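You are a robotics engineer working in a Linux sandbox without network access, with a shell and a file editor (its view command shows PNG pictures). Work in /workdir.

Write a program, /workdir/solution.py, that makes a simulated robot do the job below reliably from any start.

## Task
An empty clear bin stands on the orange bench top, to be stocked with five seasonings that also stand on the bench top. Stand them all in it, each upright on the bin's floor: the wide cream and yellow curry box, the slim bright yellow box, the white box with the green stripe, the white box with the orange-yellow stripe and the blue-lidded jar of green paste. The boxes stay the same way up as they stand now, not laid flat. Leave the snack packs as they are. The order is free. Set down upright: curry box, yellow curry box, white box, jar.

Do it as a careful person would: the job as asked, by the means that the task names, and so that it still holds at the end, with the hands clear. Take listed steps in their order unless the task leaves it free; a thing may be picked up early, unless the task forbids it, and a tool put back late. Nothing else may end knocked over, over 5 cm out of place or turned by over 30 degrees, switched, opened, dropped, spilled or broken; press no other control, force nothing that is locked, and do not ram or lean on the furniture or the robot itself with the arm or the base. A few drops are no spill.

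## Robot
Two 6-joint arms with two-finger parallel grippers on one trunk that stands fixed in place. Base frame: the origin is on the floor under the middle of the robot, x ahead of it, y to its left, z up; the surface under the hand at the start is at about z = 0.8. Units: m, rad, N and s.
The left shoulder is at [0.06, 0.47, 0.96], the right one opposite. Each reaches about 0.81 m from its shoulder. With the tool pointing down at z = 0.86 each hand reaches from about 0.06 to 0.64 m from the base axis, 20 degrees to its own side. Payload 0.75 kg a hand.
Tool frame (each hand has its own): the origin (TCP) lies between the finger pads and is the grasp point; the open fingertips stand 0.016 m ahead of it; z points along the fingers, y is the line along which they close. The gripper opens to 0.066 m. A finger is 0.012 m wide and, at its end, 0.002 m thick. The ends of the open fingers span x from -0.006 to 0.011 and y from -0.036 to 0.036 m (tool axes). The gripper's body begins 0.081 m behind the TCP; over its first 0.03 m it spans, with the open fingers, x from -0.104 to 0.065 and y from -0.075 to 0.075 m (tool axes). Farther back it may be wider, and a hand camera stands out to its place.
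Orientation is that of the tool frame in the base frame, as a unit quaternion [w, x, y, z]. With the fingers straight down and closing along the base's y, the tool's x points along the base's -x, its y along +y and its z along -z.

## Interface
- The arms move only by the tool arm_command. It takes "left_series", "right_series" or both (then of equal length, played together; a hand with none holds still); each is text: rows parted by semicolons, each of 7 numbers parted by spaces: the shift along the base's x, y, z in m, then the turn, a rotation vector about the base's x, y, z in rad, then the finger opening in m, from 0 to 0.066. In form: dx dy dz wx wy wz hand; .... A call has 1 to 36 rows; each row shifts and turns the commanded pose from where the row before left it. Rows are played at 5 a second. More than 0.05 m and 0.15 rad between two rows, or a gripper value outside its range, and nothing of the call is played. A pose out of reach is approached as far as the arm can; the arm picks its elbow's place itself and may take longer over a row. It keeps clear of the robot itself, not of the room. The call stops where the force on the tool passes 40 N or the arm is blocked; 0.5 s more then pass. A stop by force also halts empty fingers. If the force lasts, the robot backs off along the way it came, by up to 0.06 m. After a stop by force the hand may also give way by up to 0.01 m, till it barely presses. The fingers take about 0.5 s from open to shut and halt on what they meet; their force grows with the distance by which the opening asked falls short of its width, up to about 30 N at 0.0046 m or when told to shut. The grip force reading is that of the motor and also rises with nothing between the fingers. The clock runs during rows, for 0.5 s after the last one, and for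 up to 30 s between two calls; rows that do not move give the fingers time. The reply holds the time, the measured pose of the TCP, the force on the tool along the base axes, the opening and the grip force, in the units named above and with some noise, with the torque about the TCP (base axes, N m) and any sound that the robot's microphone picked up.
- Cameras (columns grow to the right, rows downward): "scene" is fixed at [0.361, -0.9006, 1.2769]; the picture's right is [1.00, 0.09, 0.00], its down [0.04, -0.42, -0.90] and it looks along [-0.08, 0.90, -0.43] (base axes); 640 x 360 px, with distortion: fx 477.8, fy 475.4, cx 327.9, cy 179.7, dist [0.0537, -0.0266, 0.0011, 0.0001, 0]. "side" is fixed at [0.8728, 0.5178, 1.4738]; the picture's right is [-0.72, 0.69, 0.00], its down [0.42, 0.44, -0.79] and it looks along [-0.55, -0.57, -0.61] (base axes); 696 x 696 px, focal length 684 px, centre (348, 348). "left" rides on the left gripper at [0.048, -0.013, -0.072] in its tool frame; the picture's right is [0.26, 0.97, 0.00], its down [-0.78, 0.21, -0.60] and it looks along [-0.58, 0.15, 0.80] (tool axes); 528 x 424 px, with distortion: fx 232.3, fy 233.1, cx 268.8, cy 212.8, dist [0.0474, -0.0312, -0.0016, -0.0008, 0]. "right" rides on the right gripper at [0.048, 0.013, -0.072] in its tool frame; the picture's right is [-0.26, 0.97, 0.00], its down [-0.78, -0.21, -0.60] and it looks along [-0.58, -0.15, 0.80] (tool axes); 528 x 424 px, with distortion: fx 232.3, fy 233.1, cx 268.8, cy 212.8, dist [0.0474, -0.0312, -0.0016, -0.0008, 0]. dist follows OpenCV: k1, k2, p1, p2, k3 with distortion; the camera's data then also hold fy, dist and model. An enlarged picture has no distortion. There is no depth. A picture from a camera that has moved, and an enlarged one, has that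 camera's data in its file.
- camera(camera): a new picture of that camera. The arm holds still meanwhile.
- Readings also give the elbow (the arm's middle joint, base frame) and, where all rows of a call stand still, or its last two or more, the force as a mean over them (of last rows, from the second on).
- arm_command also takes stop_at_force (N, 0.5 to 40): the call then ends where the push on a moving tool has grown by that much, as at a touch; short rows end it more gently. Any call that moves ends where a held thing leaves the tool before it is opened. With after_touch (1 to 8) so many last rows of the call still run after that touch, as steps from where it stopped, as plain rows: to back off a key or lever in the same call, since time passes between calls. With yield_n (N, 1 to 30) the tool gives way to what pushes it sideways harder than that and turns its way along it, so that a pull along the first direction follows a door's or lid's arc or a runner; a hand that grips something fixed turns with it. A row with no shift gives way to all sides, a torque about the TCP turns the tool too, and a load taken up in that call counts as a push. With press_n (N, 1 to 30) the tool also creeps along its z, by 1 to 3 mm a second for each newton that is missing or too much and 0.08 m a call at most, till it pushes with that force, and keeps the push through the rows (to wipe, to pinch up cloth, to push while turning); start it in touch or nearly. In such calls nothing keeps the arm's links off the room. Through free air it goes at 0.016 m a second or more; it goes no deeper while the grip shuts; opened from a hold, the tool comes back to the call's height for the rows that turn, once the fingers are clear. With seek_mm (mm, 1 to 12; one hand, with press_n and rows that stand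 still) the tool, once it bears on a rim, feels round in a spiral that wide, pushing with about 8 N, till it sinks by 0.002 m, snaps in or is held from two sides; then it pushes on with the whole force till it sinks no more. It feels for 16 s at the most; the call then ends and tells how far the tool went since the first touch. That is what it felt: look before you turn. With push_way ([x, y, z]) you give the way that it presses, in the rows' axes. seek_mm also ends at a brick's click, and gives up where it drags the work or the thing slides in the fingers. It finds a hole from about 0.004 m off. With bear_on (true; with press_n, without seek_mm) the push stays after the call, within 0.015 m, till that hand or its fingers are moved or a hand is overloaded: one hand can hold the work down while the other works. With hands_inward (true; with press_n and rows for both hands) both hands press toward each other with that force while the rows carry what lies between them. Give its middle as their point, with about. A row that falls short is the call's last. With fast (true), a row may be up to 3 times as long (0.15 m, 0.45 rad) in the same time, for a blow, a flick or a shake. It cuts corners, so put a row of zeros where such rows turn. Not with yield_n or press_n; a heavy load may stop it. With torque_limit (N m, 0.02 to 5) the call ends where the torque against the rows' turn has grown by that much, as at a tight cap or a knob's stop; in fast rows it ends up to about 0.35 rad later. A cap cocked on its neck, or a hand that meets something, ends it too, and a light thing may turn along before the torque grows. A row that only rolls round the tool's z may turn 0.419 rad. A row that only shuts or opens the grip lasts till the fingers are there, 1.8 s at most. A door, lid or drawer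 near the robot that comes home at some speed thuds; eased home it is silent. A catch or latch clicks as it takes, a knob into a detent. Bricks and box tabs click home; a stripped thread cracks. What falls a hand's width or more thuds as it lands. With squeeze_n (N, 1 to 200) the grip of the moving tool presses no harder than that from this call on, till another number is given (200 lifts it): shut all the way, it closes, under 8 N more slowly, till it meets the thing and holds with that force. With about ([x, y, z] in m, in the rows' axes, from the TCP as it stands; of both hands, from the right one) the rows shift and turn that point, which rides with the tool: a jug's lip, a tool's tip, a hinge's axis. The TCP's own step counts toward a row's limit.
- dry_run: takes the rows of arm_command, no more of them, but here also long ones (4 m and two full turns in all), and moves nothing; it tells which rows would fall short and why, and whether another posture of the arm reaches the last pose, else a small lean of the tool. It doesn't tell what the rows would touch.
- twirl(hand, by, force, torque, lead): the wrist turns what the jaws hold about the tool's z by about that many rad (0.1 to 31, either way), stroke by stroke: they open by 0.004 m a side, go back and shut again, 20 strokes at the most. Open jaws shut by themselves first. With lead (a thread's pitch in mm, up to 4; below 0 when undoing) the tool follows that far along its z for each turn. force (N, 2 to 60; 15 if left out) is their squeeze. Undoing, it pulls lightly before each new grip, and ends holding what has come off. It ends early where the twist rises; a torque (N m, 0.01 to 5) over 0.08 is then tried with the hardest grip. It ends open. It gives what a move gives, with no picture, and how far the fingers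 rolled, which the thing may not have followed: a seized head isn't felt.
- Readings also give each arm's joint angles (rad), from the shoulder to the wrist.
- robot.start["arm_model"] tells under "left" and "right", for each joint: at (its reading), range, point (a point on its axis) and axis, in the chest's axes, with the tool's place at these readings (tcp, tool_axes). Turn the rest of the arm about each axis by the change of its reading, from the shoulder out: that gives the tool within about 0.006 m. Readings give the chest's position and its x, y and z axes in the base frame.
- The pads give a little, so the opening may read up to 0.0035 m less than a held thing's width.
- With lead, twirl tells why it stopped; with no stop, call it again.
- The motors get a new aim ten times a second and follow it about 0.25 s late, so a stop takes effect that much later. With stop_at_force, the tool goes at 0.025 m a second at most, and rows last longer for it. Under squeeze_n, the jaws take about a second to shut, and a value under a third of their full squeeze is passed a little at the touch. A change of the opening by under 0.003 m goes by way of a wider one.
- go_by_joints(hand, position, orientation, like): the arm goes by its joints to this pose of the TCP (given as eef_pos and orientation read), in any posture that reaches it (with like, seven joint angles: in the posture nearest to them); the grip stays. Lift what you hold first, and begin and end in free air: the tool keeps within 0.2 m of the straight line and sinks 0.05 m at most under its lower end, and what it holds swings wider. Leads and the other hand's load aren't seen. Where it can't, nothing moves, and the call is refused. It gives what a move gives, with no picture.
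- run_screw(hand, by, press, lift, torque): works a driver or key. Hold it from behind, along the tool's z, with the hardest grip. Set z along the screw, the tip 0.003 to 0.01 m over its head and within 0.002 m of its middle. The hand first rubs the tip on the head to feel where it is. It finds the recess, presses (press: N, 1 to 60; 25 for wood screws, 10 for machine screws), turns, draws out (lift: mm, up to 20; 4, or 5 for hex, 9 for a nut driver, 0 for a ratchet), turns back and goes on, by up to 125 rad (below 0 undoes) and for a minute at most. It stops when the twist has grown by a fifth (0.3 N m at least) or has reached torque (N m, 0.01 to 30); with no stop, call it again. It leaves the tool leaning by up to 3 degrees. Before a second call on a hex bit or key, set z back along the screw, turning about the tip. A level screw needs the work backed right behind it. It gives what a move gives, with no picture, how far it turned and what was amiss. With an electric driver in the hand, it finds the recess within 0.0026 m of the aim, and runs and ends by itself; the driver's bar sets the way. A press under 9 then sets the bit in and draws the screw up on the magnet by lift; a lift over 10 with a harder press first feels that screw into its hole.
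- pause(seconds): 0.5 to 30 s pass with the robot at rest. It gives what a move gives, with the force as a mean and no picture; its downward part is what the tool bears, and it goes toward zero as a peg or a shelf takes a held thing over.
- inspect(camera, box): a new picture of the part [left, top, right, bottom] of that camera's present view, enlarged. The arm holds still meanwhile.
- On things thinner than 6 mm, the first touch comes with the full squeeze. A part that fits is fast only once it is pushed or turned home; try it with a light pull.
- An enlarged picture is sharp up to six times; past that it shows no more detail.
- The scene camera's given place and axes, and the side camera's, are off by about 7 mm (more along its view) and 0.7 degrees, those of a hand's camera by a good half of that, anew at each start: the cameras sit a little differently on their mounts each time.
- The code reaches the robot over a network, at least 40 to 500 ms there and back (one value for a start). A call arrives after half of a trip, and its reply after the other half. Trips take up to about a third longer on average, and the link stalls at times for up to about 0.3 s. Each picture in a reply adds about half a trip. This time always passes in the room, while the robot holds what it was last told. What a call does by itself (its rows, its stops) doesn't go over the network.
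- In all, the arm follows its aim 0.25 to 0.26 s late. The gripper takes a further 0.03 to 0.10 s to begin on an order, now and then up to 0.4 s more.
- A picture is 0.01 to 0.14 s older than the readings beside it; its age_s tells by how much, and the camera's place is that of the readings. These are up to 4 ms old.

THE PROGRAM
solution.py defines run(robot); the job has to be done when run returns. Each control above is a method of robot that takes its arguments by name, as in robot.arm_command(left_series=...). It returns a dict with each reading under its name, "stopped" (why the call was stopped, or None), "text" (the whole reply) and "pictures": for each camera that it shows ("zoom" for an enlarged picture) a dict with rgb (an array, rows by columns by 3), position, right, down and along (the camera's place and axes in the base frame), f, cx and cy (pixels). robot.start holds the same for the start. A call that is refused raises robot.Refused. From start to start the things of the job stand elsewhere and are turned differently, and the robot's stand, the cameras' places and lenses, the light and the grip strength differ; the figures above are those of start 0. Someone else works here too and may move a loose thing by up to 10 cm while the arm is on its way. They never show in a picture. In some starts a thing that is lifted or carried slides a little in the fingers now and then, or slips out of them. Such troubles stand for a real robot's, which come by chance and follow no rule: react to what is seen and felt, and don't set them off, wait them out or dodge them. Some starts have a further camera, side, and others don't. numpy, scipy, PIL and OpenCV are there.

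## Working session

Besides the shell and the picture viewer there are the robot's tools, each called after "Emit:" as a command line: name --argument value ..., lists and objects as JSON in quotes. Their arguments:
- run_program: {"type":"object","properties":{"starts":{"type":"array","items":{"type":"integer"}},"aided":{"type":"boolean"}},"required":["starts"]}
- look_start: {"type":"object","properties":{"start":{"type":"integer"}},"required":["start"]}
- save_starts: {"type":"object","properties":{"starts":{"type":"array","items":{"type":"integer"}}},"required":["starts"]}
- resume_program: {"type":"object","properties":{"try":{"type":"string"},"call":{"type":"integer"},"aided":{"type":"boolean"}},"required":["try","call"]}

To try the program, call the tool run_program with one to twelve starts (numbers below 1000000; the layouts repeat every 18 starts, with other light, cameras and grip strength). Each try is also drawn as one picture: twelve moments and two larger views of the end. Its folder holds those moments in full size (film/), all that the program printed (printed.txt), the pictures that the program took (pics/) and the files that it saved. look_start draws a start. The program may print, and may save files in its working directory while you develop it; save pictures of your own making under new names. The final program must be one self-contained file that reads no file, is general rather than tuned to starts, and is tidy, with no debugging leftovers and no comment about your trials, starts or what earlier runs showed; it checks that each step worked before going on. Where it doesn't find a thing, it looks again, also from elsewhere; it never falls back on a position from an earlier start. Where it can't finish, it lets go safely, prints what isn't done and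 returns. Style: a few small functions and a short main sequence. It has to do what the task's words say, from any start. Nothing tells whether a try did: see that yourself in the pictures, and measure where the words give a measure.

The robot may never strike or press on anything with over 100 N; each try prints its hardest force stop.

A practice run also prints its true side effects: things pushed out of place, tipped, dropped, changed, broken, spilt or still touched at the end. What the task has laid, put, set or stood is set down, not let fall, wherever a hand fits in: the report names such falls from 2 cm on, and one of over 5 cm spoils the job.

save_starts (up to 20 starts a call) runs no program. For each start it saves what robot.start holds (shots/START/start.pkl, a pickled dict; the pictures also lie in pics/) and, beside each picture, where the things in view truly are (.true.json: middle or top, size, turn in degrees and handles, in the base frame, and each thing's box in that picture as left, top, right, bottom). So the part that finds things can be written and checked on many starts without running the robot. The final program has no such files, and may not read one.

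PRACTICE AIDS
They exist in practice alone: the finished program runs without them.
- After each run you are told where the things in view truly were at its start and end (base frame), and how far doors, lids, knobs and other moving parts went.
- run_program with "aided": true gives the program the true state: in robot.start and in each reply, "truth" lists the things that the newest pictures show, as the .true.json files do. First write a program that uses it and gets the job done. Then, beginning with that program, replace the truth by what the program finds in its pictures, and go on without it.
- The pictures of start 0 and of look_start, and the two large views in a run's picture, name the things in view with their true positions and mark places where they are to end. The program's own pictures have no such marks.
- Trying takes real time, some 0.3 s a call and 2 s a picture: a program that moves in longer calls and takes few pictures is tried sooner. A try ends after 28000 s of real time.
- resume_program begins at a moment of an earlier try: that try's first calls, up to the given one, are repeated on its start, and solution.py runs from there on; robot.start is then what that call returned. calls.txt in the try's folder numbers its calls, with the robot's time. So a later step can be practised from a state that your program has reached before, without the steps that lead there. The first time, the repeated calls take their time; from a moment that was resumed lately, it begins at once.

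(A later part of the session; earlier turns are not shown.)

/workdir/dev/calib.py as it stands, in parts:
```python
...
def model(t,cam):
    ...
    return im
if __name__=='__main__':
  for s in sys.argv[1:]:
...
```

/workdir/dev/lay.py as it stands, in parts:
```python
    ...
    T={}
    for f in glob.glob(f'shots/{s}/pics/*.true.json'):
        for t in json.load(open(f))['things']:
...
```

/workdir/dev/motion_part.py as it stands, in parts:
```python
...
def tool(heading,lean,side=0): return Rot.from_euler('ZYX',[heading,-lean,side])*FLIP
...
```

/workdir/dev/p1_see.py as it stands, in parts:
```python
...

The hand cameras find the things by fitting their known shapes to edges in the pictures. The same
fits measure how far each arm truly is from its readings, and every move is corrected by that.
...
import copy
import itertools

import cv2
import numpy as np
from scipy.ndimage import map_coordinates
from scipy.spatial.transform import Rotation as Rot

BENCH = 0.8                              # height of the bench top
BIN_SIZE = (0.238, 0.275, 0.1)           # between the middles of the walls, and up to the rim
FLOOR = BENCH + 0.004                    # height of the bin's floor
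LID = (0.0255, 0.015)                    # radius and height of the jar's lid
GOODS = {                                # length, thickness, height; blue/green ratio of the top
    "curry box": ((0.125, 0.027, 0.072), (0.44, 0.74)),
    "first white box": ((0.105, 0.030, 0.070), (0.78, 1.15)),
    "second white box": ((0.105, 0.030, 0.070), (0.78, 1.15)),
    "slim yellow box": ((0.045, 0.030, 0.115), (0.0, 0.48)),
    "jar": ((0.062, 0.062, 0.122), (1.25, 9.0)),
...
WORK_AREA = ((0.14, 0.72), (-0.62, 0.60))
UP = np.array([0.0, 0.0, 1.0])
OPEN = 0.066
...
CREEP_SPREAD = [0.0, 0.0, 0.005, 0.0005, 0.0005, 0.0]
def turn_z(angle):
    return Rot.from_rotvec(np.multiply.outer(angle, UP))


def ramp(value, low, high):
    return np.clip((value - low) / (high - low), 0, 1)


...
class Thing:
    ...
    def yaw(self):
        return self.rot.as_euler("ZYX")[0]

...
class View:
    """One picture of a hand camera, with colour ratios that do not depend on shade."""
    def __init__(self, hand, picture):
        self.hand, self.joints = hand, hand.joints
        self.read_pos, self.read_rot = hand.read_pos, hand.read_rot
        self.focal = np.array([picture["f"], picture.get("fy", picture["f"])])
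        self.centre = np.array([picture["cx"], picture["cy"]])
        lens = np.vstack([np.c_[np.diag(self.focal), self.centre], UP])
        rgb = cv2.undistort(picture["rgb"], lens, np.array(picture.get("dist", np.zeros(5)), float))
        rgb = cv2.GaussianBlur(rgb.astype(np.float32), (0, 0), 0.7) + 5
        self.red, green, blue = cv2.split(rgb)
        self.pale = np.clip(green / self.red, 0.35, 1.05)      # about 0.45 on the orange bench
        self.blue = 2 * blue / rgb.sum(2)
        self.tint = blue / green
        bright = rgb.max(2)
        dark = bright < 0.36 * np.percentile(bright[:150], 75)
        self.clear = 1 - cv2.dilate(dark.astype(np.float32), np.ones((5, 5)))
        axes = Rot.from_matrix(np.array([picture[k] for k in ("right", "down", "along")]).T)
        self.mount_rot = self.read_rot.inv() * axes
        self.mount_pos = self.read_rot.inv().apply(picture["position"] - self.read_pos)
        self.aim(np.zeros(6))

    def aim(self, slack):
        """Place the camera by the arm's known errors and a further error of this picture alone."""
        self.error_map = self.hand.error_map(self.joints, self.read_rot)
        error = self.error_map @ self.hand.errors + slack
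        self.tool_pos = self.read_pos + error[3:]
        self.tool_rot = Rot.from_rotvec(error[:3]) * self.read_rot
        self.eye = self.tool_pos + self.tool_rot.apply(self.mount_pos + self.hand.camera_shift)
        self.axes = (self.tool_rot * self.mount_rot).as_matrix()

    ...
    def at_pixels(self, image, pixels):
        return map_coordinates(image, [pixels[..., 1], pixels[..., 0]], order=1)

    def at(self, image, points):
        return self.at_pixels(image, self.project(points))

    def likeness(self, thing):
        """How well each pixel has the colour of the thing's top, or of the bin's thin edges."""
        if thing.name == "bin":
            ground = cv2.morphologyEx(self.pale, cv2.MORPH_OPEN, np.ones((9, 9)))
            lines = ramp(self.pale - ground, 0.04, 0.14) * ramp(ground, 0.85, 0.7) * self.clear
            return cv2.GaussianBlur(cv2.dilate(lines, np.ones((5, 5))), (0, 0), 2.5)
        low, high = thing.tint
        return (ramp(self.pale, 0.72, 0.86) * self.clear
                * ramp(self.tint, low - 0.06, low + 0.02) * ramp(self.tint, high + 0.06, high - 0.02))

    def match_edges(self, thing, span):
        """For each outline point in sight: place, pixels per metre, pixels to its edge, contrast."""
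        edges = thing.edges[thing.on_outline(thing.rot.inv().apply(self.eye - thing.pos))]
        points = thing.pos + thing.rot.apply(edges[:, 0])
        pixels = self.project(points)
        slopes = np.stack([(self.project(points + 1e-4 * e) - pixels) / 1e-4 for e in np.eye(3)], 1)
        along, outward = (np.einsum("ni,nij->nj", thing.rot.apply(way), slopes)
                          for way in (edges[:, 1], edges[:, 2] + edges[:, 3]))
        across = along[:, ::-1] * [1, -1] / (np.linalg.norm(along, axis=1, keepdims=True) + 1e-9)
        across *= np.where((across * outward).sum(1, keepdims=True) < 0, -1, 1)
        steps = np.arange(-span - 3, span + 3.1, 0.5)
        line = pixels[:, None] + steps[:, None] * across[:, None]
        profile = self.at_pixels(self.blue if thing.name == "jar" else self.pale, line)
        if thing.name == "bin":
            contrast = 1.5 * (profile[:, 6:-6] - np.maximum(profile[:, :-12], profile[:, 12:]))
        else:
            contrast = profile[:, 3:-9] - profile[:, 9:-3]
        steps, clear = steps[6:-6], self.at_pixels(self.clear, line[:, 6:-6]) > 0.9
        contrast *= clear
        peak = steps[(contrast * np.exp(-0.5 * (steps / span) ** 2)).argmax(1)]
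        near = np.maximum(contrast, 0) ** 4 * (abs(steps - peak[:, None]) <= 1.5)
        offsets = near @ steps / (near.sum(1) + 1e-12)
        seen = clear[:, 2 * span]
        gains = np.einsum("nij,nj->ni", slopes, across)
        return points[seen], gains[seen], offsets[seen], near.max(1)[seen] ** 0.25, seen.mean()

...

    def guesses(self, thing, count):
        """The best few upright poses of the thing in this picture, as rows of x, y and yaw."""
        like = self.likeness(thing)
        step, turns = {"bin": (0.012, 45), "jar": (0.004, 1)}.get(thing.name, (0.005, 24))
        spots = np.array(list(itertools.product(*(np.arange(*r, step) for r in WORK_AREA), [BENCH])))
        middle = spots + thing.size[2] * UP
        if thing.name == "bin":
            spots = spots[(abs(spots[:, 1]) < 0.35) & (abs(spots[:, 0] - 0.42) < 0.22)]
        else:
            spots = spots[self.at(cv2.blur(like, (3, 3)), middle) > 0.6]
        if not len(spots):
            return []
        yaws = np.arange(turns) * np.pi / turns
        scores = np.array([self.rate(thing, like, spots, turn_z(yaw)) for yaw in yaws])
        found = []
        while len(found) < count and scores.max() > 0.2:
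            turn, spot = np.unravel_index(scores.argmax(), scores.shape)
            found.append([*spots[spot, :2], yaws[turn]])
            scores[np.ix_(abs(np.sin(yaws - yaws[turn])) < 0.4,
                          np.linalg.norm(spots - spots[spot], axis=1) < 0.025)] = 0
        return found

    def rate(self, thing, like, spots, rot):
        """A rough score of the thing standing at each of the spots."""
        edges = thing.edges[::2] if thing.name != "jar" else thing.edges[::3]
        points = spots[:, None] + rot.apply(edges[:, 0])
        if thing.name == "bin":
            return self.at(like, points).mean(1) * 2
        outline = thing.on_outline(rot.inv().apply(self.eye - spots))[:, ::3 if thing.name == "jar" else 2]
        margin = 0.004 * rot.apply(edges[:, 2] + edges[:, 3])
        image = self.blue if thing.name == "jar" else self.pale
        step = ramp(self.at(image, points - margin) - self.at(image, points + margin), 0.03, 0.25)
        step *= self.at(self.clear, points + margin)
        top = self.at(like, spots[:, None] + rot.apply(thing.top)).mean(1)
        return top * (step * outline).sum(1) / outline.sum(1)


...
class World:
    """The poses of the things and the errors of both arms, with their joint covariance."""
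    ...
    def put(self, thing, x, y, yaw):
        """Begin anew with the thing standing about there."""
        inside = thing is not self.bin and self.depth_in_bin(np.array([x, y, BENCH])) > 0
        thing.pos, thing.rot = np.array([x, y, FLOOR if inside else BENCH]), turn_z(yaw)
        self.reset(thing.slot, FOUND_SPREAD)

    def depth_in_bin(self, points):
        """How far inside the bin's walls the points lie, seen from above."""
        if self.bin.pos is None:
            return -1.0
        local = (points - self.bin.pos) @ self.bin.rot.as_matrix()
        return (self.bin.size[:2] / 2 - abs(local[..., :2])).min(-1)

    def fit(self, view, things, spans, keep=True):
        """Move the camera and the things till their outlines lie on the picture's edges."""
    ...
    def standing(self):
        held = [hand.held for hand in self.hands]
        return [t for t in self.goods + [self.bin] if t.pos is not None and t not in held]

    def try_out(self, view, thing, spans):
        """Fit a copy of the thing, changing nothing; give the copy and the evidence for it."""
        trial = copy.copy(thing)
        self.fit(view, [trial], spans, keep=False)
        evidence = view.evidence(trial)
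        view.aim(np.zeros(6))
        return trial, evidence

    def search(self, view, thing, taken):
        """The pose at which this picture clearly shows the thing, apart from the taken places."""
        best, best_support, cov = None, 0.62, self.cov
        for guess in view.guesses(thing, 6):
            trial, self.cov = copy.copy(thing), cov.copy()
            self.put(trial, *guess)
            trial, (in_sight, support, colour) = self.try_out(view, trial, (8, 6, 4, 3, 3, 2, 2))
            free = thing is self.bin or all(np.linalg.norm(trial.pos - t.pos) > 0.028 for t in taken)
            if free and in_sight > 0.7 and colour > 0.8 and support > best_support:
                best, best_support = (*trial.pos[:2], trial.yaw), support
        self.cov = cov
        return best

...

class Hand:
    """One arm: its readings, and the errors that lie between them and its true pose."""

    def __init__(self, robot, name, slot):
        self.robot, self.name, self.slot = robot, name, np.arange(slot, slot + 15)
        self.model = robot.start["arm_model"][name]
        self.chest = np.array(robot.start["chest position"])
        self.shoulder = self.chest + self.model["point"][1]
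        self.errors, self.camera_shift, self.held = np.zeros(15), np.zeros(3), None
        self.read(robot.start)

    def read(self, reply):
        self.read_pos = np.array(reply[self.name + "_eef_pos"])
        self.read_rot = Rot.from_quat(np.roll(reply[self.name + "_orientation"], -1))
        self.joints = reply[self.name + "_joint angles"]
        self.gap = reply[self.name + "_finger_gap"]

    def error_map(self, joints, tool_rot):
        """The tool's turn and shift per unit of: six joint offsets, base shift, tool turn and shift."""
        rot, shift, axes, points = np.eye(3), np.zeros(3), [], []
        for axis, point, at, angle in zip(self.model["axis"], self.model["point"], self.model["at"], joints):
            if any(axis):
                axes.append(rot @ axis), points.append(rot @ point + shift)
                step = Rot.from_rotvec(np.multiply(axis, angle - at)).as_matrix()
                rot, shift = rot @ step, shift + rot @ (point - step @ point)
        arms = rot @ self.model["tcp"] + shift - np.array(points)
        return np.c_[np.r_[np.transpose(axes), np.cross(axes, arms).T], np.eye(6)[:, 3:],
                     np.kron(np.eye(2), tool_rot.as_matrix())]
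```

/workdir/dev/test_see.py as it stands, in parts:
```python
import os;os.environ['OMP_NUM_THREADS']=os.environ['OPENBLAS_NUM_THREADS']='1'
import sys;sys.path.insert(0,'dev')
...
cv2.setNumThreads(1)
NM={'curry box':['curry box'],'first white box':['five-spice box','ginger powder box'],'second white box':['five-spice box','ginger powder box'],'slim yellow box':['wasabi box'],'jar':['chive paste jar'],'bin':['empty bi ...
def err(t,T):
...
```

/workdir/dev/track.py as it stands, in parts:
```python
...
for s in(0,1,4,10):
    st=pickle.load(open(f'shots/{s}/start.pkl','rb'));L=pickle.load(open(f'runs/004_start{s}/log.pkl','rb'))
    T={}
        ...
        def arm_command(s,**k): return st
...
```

View /workdir/dev/m.png

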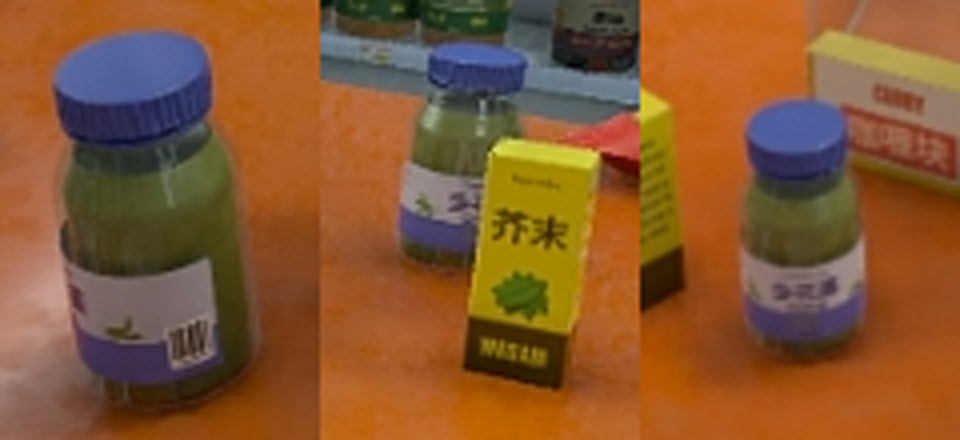

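```bash
cd /workdir; python3 - <<'E'
import re
s=open('dev/p1_see.py').read()
# split off Hand
i=s.index('class Hand:');s=s[:i].rstrip()+'\n'
s=s.replace("from scipy.ndimage import map_coordinates\n","")
s=s.replace("""        return map_coordinates(image, [pixels[..., 1], pixels[..., 0]], order=1)
""","""        grid = pixels.reshape(len(pixels), -1, 2).astype(np.float32)
        return cv2.remap(image, grid, None, cv2.INTER_LINEAR).reshape(pixels.shape[:-1])
""")
s=s.replace("""        bright = rgb.max(2)
        dark = bright < 0.36 * np.percentile(bright[:150], 75)
        self.clear = 1 - cv2.dilate(dark.astype(np.float32), np.ones((5, 5)))
""","""        self.orange = ramp(self.pale, 0.8, 0.7) * ramp(self.red, 70, 90)
        self.light = rgb.max(2) / np.average(self.red + 1, weights=self.orange + 1e-6)
        self.clear = 1 - cv2.dilate(np.float32(self.light < 0.36), np.ones((5, 5)))
        self.likenesses = {}
""")
a=s.index('    def likeness(self, thing):');b=s.index('    def match_edges')
s=s[:a]+'''    def likeness(self, thing):
        """How well each pixel has the colour of the thing's top, or of the bin's thin edges."""
        if thing.tint not in self.likenesses:
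            if thing.name == "bin":
                ground = cv2.morphologyEx(self.pale, cv2.MORPH_OPEN, np.ones((9, 9)))
                lines = ramp(self.pale - ground, 0.04, 0.14) * ramp(ground, 0.85, 0.7) * self.clear
                like = cv2.GaussianBlur(cv2.dilate(lines, np.ones((5, 5))), (0, 0), 2.5)
            else:
                low, high = thing.tint
                like = (ramp(self.pale, 0.72, 0.86) * ramp(self.light, 0.45, 0.6)
                        * ramp(self.tint, low - 0.06, low + 0.02) * ramp(self.tint, high + 0.06, high - 0.02))
            self.likenesses[thing.tint] = np.float32(like)
        return self.likenesses[thing.tint]

'''+s[b:]
s=s.replace("""        profile = self.at_pixels(self.blue if thing.name == "jar" else self.pale, line)
""","""        profile = self.at_pixels(self.outline_image(thing), line)
""")
s=s.replace("""        image = self.blue if thing.name == "jar" else self.pale
""","""        image = self.outline_image(thing)
""")
s=s.replace('''    def match_edges''','''    def outline_image(self, thing):
        """An image in which the thing is brighter than what lies behind it."""
        if thing.name == "jar":
            return self.blue
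        return 0.5 * self.likeness(thing) if thing is self.hand.held else self.pale

    def match_edges''')
a=s.index('    def guesses');b=s.index('        yaws = np.arange(turns)')
s=s[:a]+'''    def guesses(self, thing, count, within):
        """The best few upright poses within that range of its last place, as rows of x, y and yaw."""
        like = self.likeness(thing)
        step, turns = {"bin": (0.012, 45), "jar": (0.005, 1)}.get(thing.name, (0.005, 24))
        spots = np.stack(np.meshgrid(*(np.arange(*r, step) for r in WORK_AREA), BENCH), -1).reshape(-1, 3)
        keep = np.linalg.norm(spots - self.eye, axis=1) < 0.7
        if thing.pos is not None:
            keep &= np.linalg.norm(spots - thing.pos, axis=1) < within
        if thing.name == "bin":
            keep &= (abs(spots[:, 1]) < 0.35) & (abs(spots[:, 0] - 0.42) < 0.22)
        else:
            ring = spots[:, None] + turn_z(np.arange(12) * np.pi / 6).apply([0.045, 0, 0])
            keep &= self.at(cv2.blur(like, (3, 3)), spots + thing.size[2] * UP) > 0.6
            keep &= self.at(self.orange, ring).mean(1) > 0.2
        spots = spots[keep]
        if not len(spots):
            return []
'''+s[b:]
s=s.replace("""        self.error_map = self.hand.error_map(self.joints, self.read_rot)
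        error =""","""        error =""").replace("self.hand, self.joints = hand, hand.joints\n","self.hand, self.error_map = hand, hand.error_map\n")
a=s.index('    def search');
s=s[:a]+'''    def search(self, view, thing, taken, within):
        """The rough pose at which this picture clearly shows the thing, apart from the taken places."""
        best, best_support, cov = None, 0.66, self.cov
        for guess in view.guesses(thing, 5, within):
            trial, self.cov = copy.copy(thing), cov.copy()
            self.put(trial, *guess)
            trial, (in_sight, support, colour) = self.try_out(view, trial, (8, 6, 4, 3, 2, 2))
            free = thing is self.bin or all(np.linalg.norm(trial.pos - t.pos) > 0.04 for t in taken)
            near = np.linalg.norm(trial.pos[:2] - guess[:2]) < 0.03
            if free and near and in_sight > 0.65 and colour > 0.8 and support > best_support:
                best, best_support = guess, support
        self.cov = cov
        return best

    def observe(self, view):
        """Update everything from one picture, and return the things that it shows."""
        seen, missing = [], []
        for thing in self.standing():
            self.cov[thing.slot, thing.slot] += np.square(CREEP_SPREAD)
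            _, (in_sight, support, colour) = self.try_out(view, thing, (8, 5, 3, 2))
            if in_sight > 0.3 and support > 0.55 and colour > 0.7:
                seen.append(thing)
            elif in_sight > 0.8 and np.linalg.norm(thing.pos - view.eye) < 0.55:
                missing.append(thing)
        held = [hand.held for hand in self.hands]
        for thing in sorted(self.goods + [self.bin], key=lambda t: t not in missing):
            if thing not in seen + held:
                taken = [t for t in self.standing() if t not in missing + [thing, self.bin]]
                guess = self.search(view, thing, taken + [t for t in missing if t in seen], 0.14)
                if guess:
                    self.put(thing, *guess)
                    seen.append(thing)
        if seen:
            self.fit(view, seen, (8, 6, 4, 3, 2, 2))
        return seen
'''
s=s.replace("import itertools\n","import itertools\nfrom collections import namedtuple\n")
open('dev/p1_see.py','w').write(s)
E
cat > dev/p2_arm.py <<'E'


# ---------------------------------------------------------------- the arms

UPPER_ARM, FOREARM, WRIST_TO_TCP = 0.306, 0.3, 0.2
REACH = 0.59                             # shoulder to wrist, with the elbow still a little bent


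class Interrupted(Exception):
    """A move ended early: by force, or because the held thing left the fingers."""


def tool_rot(heading, lean):
    """Fingers down, leaning ahead along the heading and closing across it."""
    return turn_z(heading) * Rot.from_euler("y", np.pi - lean)


class Hand:
    """One arm: its readings, the errors between them and its true pose, and its moves."""

    def __init__(self, robot, name, slot):
        self.robot, self.name, self.slot = robot, name, np.arange(slot, slot + 15)
        self.side = 1 if name == "left" else -1
        self.model = robot.start["arm_model"][name]
        self.errors, self.camera_shift = np.zeros(15), np.zeros(3)
        self.held, self.opening = None, OPEN
        self.read(robot.start)

    def read(self, reply):
        """Take in a reply. error_map gives the tool's turn and shift per unit of each error:
        six joint offsets, a shift of the base, and a turn and a shift of the tool."""
        self.read_pos = np.array(reply[self.name + "_eef_pos"])
        self.read_rot = Rot.from_quat(np.roll(reply[self.name + "_orientation"], -1))
        self.gap = reply[self.name + "_finger_gap"]
        turns = np.subtract(reply[self.name + "_joint angles"], self.model["at"])
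        rot, shift, axes, points = np.eye(3), np.zeros(3), [], []
        for axis, point, turn in zip(self.model["axis"], self.model["point"], turns):
            if any(axis):
                axes.append(rot @ axis)
                points.append(rot @ point + shift)
                step = Rot.from_rotvec(np.multiply(axis, turn)).as_matrix()
                rot, shift = rot @ step, shift + rot @ (point - step @ point)
        levers = rot @ self.model["tcp"] + shift - np.array(points)
        self.error_map = np.c_[np.r_[np.transpose(axes), np.cross(axes, levers).T], np.eye(6)[:, 3:],
                               np.kron(np.eye(2), self.read_rot.as_matrix())]

    @property
    def pose(self):
        error = self.error_map @ self.errors
        return self.read_pos + error[3:], Rot.from_rotvec(error[:3]) * self.read_rot

    @property
    def shoulder(self):
        return self.robot.start["chest position"] + self.errors[6:9] + self.model["point"][1]

    def azimuth(self, pos):
        return np.arctan2((pos - self.shoulder)[..., 1], (pos - self.shoulder)[..., 0])

    def stretch(self, pos, rot):
        return np.linalg.norm(pos - rot.apply(WRIST_TO_TCP * UP) - self.shoulder, axis=-1)

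    def strain(self, pos, rot):
        """A cost for tool poses near the limits of the arm; from 1 on they are not to be used."""
        wrist = pos - rot.apply(WRIST_TO_TCP * UP)
        stretch = self.stretch(pos, rot)
        bend = (stretch ** 2 + FOREARM ** 2 - UPPER_ARM ** 2) / (2 * stretch * FOREARM)
        dip = np.arccos(np.minimum(bend, 1)) - np.arcsin((wrist - self.shoulder)[..., 2] / stretch)
        forearm = Rot.from_euler("ZY", np.stack([self.azimuth(wrist), dip], -1))
        twist, pitch, roll = (forearm.inv() * rot * Rot.from_euler("y", -np.pi / 2)).as_euler("XYX").T
        excess = [(stretch - 0.565) / (REACH - 0.565), (0.28 - stretch) / 0.09, (0.7 - pitch) / 0.35,
                  (pitch - 1.8) / 0.25, (abs(twist) - 1.0) / 0.8, (abs(roll) - 1.6) / 1.2]
        return (np.maximum(excess, 0) ** 3).sum(0)

    def within_reach(self, pos, rot):
        """The orientation, leaned away from the shoulder as far as it takes to reach pos."""
        axis = turn_z(self.azimuth(pos)).apply([0, -1, 0])
        leaned = Rot.from_rotvec(np.outer(np.arange(0, 0.8, 0.01), axis)) * rot
        return leaned[int(np.maximum(self.stretch(pos, leaned), REACH).argmin())]

    def between(self, start, end, shares):
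        """Poses along a straight line, with the heading going the way that the wrist can roll."""
        angles = []
        for pos, rot in (start, end):
            euler = (rot * tool_rot(0, 0).inv()).as_euler("ZYX")
            euler[0] -= 2 * np.pi * np.round((euler[0] - self.azimuth(pos)) / (2 * np.pi))
            angles.append(euler)
        return [(start[0] + share * (end[0] - start[0]),
                 Rot.from_euler("ZYX", angles[0] + share * (angles[1] - angles[0])) * tool_rot(0, 0))
                for share in shares]

    def play(self, rows):
        text = ";".join(" ".join(f"{value:.5f}" for value in (*row, self.opening)) for row in rows)
        reply = self.robot.arm_command(**{self.name + "_series": text})
        self.read(reply)
        if reply["stopped"]:
            raise Interrupted(reply["stopped"])

    def set_opening(self, opening):
        self.opening = opening
        self.play(np.zeros((3, 6)))

    def step_to(self, pos, rot, pace=0.03):
        """Shift and turn the command by what the true pose lacks of this one."""
        now_pos, now_rot = self.pose
        shift, turn = pos - now_pos, (rot * now_rot.inv()).as_rotvec()
        count = 1 + int(max(np.linalg.norm(shift) / pace, np.linalg.norm(turn) / (4 * pace)))
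        self.play([np.r_[shift, turn] / count] * count)

    def move(self, pos, rot, leg=0.1, tolerance=0.006, pace=0.03):
        """Go there leg by leg, making up after each for what the soft joints lag or sag."""
        start = self.pose
        turn = sum((b[1] * a[1].inv()).magnitude() for a, b in
                   itertools.pairwise(self.between(start, (pos, rot), (0, 0.5, 1))))
        count = 1 + int(max(np.linalg.norm(pos - start[0]) / leg, turn / 0.6))
        for way_pos, way_rot in self.between(start, (pos, rot), np.arange(1, count + 1) / count):
            rot = self.within_reach(way_pos, way_rot)
            self.step_to(way_pos, rot, pace)
        for _ in range(6):
            now_pos, now_rot = self.pose
            if max(np.linalg.norm(pos - now_pos), 0.1 * (rot * now_rot.inv()).magnitude()) < tolerance:
                break
            self.step_to(pos, rot, pace)

    def rise(self, height):
        pos, rot = self.pose
        if pos[2] < height - 0.005:
            self.move(np.r_[pos[:2], height], rot, leg=0.05, tolerance=0.012)

    def travel(self, pos, rot, height):
        """Go there without passing under that height on the way."""
        self.rise(height)
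        self.move(np.r_[pos[:2], max(pos[2], height)], rot)
        if pos[2] < height:
            self.move(pos, rot, leg=0.04)

    def look(self):
        self.play(np.zeros((1, 6)))
        return View(self, self.robot.camera(camera=self.name)["pictures"][self.name])


# ---------------------------------------------------------------- planning

Grip = namedtuple("Grip", "lean depth back turn")     # TCP under the top and behind the middle
Move = namedtuple("Move", "thing hand grip pick_heading spot heading cost")


def grips_of(thing):
    leans = np.radians([0, 10, 20, 30, 40, 50])
    if thing.name == "jar":
        return [Grip(lean, 0.009, 0, 0) for lean in leans]
    if thing.size[0] < OPEN:
        return [Grip(*grip) for grip in itertools.product(leans, (0.026, 0.014), [0], (0, np.pi / 2))]
    return [Grip(*grip) for grip in itertools.product(leans[:4], (0.024, 0.012), (0, 0.02), [0])]


def grip_width(thing, grip):
    return 2 * LID[0] if thing.name == "jar" else thing.size[0 if grip.turn else 1]


def grip_opening(thing, grip):
    return min(OPEN, grip_width(thing, grip) + 0.024)


def grip_pose(thing, grip, foot, heading):
    """The tool's pose when it holds the thing standing on that foot point."""
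    offset = turn_z(heading).apply([-grip.back, 0, thing.size[2] - grip.depth])
    return foot + offset, tool_rot(heading, grip.lean)


def gripper_points(opening):
    """Points on the outside of the fingers, their rail and the two cameras, in the tool's frame."""
    points = []
    for z, half_width, thickness in ((0.016, 0.008, 0.003), (0, 0.012, 0.011), (-0.016, 0.017, 0.019),
                                     (-0.034, 0.022, 0.028), (-0.055, 0.028, 0.034)):
        points += itertools.product(0.002 + np.array([-1, 0, 1]) * half_width,
                                    np.array([-1, 1]) * (opening / 2 + thickness), [z])
    points += itertools.product((-0.034, 0, 0.034), np.linspace(-0.075, 0.075, 7), [-0.081])
    points += itertools.product((-0.104, -0.08, -0.056), (-0.024, 0, 0.024), [-0.085])
    points += itertools.product([0.05], (-0.024, 0, 0.024), [-0.068])
    points += itertools.product([0.066], (-0.024, 0, 0.024), [-0.08])
    return np.array(points)


def foot_points(thing):
    if thing.name == "jar":
        return turn_z(np.arange(12) * np.pi / 6).apply([thing.size[0] / 2, 0, 0])
    grid = itertools.product(np.linspace(-0.5, 0.5, 2 + int(thing.size[0] / 0.025)), (-0.5, 0.5), [0])
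    return np.array(list(grid)) * thing.size


def distance_to(points, thing, foot, yaw):
    """From points to the thing standing there; below zero inside it."""
    local = (points - foot) @ turn_z(yaw).as_matrix()
    if thing.name == "jar":
        aside = np.hypot(local[..., 0], local[..., 1]) - thing.size[0] / 2
    else:
        aside = corner_distance(abs(local[..., 0]) - thing.size[0] / 2, abs(local[..., 1]) - thing.size[1] / 2)
    return corner_distance(aside, local[..., 2] - thing.size[2])


def corner_distance(a, b):
    return np.where((a > 0) & (b > 0), np.hypot(a, b), np.maximum(a, b))


def crowding(clearance):
    """A cost for passing close to something; from 1 on it is too close."""
    return np.maximum((0.026 - clearance) / 0.021, 0) ** 3


def clearance(world, points, inside, others):
    """The least distance from each set of points to the bin's walls and the other things."""
    aside = world.depth_in_bin(points) * (1 if inside else -1) - 0.003
    distances = [corner_distance(aside, points[..., 2] - BENCH - BIN_SIZE[2])]
    distances += [distance_to(points, other, other.pos, other.yaw) for other in others]
    return np.min(distances, axis=(0, -1))


def reach_cost(hand, thing, pos, rot):
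    """The strain at a grip pose, and a cost for having to lean the thing to lift it over the rim."""
    lifted = pos + (BIN_SIZE[2] + 0.03) * UP
    return hand.strain(pos, rot) + np.maximum((hand.stretch(lifted, rot) - REACH) / 0.055, 0) ** 2


def best_pick(world, thing, hand, grip, others):
    """The cost and the heading of the best way to take the thing with this grip."""
    count = 12 if thing.name == "jar" else 2
    headings = thing.yaw + grip.turn + np.arange(count) * 2 * np.pi / count
    pos, rot = grip_pose(thing, grip, thing.pos, headings)
    points = pos[:, None] + gripper_points(grip_opening(thing, grip)) @ rot.inv().as_matrix()
    room = clearance(world, points, world.depth_in_bin(thing.pos) > 0, others)
    costs = reach_cost(hand, thing, pos, rot) + 0.5 * crowding(room)
    costs += 0.02 * (1 - np.cos(headings - hand.azimuth(pos))) + ramp(points[..., 0].max(1), 0.72, 0.8)
    return costs.min(), headings[costs.argmin()]


def placed_points(thing, grip, heading):
    """Points of the gripper and of the thing that it sets down, from that thing's foot."""
    pos, rot = grip_pose(thing, grip, np.zeros(3), heading)
    return np.vstack([pos + rot.apply(gripper_points(grip_opening(thing, grip))),
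                      turn_z(heading - grip.turn).apply(foot_points(thing))])


def moves_for(world, thing, others, picks):
    """For each spot and heading in the bin, the cheapest of the picks that can put the thing there."""
    grid = itertools.product(np.arange(-7, 8) * 0.012, np.arange(-8, 9) * 0.0125, [FLOOR - BENCH])
    spots = world.bin.pos + world.bin.rot.apply(list(grid))
    inside = [other for other in others if world.depth_in_bin(other.pos) > -0.12]
    moves, count = [], 8 if thing.name == "jar" else 4
    for heading in world.bin.yaw + np.arange(count) * 2 * np.pi / count:
        best = {}
        for hand, grip, pick_cost, pick_heading in picks:
            costs = pick_cost + reach_cost(hand, thing, *grip_pose(thing, grip, spots, heading))
            useful = np.flatnonzero(costs < [best[i].cost if i in best else 2 for i in range(len(spots))])
            points = spots[useful, None] + placed_points(thing, grip, heading)
            for i, cost in zip(useful, costs[useful] + crowding(clearance(world, points, True, inside))):
                if cost < (best[i].cost if i in best else 2):
                    best[i] = Move(thing, hand, grip, pick_heading, spots[i], heading, cost)
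        moves += best.values()
    return moves


def picks_for(world, thing, others):
    picks = []
    for hand, grip in itertools.product(world.hands, grips_of(thing)):
        cost, heading = best_pick(world, thing, hand, grip, others)
        cost += 0.12 * grip.lean + 6 * grip.back + 6 * (0.026 - grip.depth) + 0.03 * grip.turn
        if cost < 1.5:
            picks.append((hand, grip, cost, heading))
    return sorted(picks, key=lambda pick: pick[2])


def plan(world, todo, first_picks=None):
    """Moves that put all these things into the bin in this order, so that each leaves the rest room."""
    options = []
    for i, thing in enumerate(todo):
        others = [t for t in world.standing() if t not in todo[:i + 1] and t is not world.bin]
        picks = first_picks if i == 0 and first_picks else picks_for(world, thing, others)
        moves = moves_for(world, thing, [t for t in others if t not in todo], picks)
        if moves:
            points = np.float32([m.spot + placed_points(thing, m.grip, m.heading) for m in moves])
            options.append((moves, np.array([m.cost for m in moves]), np.array([m.spot for m in moves]), points))
        elif i == 0:
            return None
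    random, clashes = np.random.default_rng(0), {}

    def clash(level, earlier, index):
        if (level, earlier, index) not in clashes:
            move = options[earlier][0][index]
            room = distance_to(options[level][3], move.thing, move.spot, move.heading - move.grip.turn)
            clashes[level, earlier, index] = crowding(room.min(1))
        return clashes[level, earlier, index]

    best, best_total = None, np.inf
    for trial in range(60):
        chosen, total = [], 0
        for level, (_, costs, spots, _) in enumerate(options):
            costs = costs + sum(clash(level, *earlier) for earlier in enumerate(chosen))
            pull = random.normal(size=3) * 3 * (trial > 0 and level < len(options) - 1)
            chosen.append(int((costs + spots @ pull).argmin()))
            total += costs[chosen[-1]] + costs[chosen[-1]] ** 2
        if total < best_total:
            best, best_total = [options[level][0][i] for level, i in enumerate(chosen)], total
    return best
E
cat > dev/test_plan.py <<'E'
import os;os.environ['OMP_NUM_THREADS']=os.environ['OPENBLAS_NUM_THREADS']='1'
import sys,pickle,time,types,json,glob,warnings
exec(open('dev/p1_see.py').read()+open('dev/p2_arm.py').read())
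NM={'curry box':'curry box','first white box':'five-spice box','second white box':'ginger powder box','slim yellow box':'wasabi box','jar':'chive paste jar','bin':'empty bin'}
def world_of(s):
    st=pickle.load(open(f'shots/{s}/start.pkl','rb'));T={}
    for f in glob.glob(f'shots/{s}/pics/*.true.json'): T.update({t['name']:t for t in json.load(open(f))['things'] if 'centre' in t})
    W=World(types.SimpleNamespace(start=st))
    for t in [W.bin]+W.goods: c=T[NM[t.name]];W.put(t,*c['centre'][:2],np.radians(c['yaw']))
    return W
if __name__=='__main__':
  for s in map(int,sys.argv[1:]):
    W=world_of(s);t0=time.time();out=[];todo=list(W.goods)
    while todo:
        P=plan(W,todo)
        if not P: out.append('FAIL '+todo[0].name);todo.pop(0);continue
        m=P[0];others=[t for t in W.goods if t is not m.thing]
        room=clearance(W,(m.spot+placed_points(m.thing,m.grip,m.heading))[None],True,others)[0]
        p,R=grip_pose(m.thing,m.grip,m.spot,m.heading)
        out.append('%s %s l%d d%d b%d c%.2f rm%d r%d'%(m.thing.name[:2],m.hand.name[0],round(np.degrees(m.grip.lean)),m.grip.depth*1e3,m.grip.back*1e3,m.cost,room*1e3,m.hand.stretch(p,R)*1e3))
        W.put(m.thing,*m.spot[:2],m.heading-m.grip.turn);todo.remove(m.thing)
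    print(s,'%.0fs'%(time.time()-t0),'|'.join(out),flush=True)
E
python3 dev/test_plan.py 0 1 2 3 4 5 6 7 8 > dev/o0.txt 2>&1 & python3 dev/test_plan.py 9 10 11 12 13 14 15 16 17 > dev/o1.txt 2>&1; wait; cat dev/o0.txt dev/o1.txt
```

```text
0 7s cu l l10 d12 b0 c0.19 rm17 r560|fi r l0 d24 b0 c0.06 rm19 r512|se r l0 d12 b0 c0.22 rm15 r539|sl l l40 d26 b0 c0.27 rm18 r565|ja l l30 d9 b0 c0.23 rm17 r546
1 8s cu l l20 d12 b20 c0.44 rm21 r547|fi r l0 d24 b0 c0.14 rm15 r527|se r l0 d24 b0 c0.05 rm19 r489|sl l l30 d26 b0 c0.20 rm25 r551|ja l l0 d9 b0 c0.11 rm23 r525
2 8s cu l l20 d24 b0 c0.14 rm17 r561|fi r l10 d24 b0 c0.08 rm19 r558|se r l0 d12 b0 c0.22 rm15 r510|sl l l20 d26 b0 c0.12 rm20 r553|ja l l0 d9 b0 c0.10 rm24 r518
3 5s cu r l30 d24 b0 c0.14 rm22 r407|fi r l0 d24 b0 c0.05 rm19 r355|se r l0 d24 b0 c0.17 rm15 r422|sl l l40 d14 b0 c0.30 rm17 r560|ja l l30 d9 b0 c0.45 rm12 r532
4 7s cu l l10 d24 b0 c0.06 rm20 r539|fi r l0 d12 b0 c0.31 rm15 r480|se r l0 d24 b0 c0.06 rm19 r555|sl l l0 d26 b0 c0.18 rm15 r540|ja l l30 d9 b0 c0.17 rm25 r545
5 6s cu l l10 d12 b0 c0.24 rm17 r567|fi r l0 d24 b0 c0.06 rm19 r562|se r l20 d24 b0 c0.20 rm15 r562|sl l l30 d26 b0 c0.28 rm13 r560|ja l l50 d9 b0 c0.47 rm13 r549
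6 5s cu l l20 d12 b0 c0.67 rm9 r564|fi r l0 d24 b0 c0.13 rm18 r565|se r l0 d12 b0 c0.26 rm14 r529|sl l l50 d14 b0 c0.48 rm15 r573|ja l l30 d9 b0 c0.29 rm16 r554
7 9s cu l l0 d24 b0 c0.03 rm21 r555|fi r l0 d24 b0 c0.19 rm15 r546|se r l0 d24 b0 c0.04 rm19 r506|sl l l20 d26 b0 c0.08 rm21 r547|ja l l0 d9 b0 c0.11 rm23 r495
8 6s cu l l20 d12 b0 c0.22 rm16 r552|fi r l0 d24 b0 c0.15 rm15 r560|se r l0 d24 b0 c0.05 rm19 r480|sl l l20 d14 b0 c0.34 rm17 r556|ja l l50 d9 b0 c0.40 rm19 r570
9 8s cu l l0 d24 b0 c0.04 rm21 r529|fi r l10 d12 b0 c0.28 rm15 r560|se r l0 d24 b0 c0.14 rm15 r536|sl l l10 d26 b0 c0.06 rm24 r553|ja l l20 d9 b0 c0.17 rm19 r537
10 8s cu l l10 d24 b0 c0.11 rm20 r559|fi r l0 d24 b0 c0.14 rm15 r554|se r l0 d24 b0 c0.05 rm19 r462|sl l l0 d26 b0 c0.10 rm17 r511|ja l l40 d9 b0 c0.22 rm20 r553
11 5s cu l l10 d24 b0 c0.14 rm20 r570|fi r l0 d24 b0 c0.14 rm15 r519|se r l10 d24 b0 c0.16 rm19 r570|sl l l10 d14 b0 c0.39 rm17 r547|ja l l40 d9 b0 c0.23 rm20 r556
12 6s cu l l10 d24 b0 c0.12 rm20 r566|fi r l0 d24 b0 c0.14 rm15 r516|se r l10 d12 b20 c0.82 rm8 r542|sl l l30 d26 b0 c0.14 rm19 r561|ja l l0 d9 b0 c0.20 rm16 r542
13 10s cu l l10 d12 b0 c0.23 rm22 r549|fi r l0 d24 b0 c0.15 rm15 r534|se r l0 d24 b0 c0.04 rm19 r505|sl l l20 d26 b0 c0.06 rm21 r548|ja l l0 d9 b0 c0.11 rm23 r497
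14 7s cu l l30 d24 b0 c0.15 rm29 r567|fi r l0 d24 b0 c0.06 rm19 r546|se r l20 d24 b0 c1.59 rm11 r557|sl l l50 d26 b0 c0.20 rm19 r567|ja l l20 d9 b0 c0.44 rm12 r554
15 6s cu l l10 d24 b0 c0.07 rm20 r553|fi r l10 d24 b0 c0.44 rm15 r563|se r l0 d12 b0 c0.25 rm14 r519|sl l l0 d26 b0 c0.17 rm16 r554|ja l l20 d9 b0 c0.21 rm17 r531
16 4s cu l l20 d12 b20 c0.73 rm10 r565|fi r l0 d24 b0 c0.07 rm18 r555|se r l10 d12 b0 c0.36 rm14 r555|sl l l40 d14 b0 c0.22 rm23 r558|ja l l40 d9 b0 c0.96 rm6 r535
17 8s cu l l20 d24 b0 c0.07 rm27 r556|fi r l10 d24 b0 c0.08 rm18 r552|se r l0 d12 b0 c0.22 rm15 r504|sl l l0 d26 b0 c0.00 rm23 r545|ja l l40 d9 b0 c0.33 rm15 r559
```

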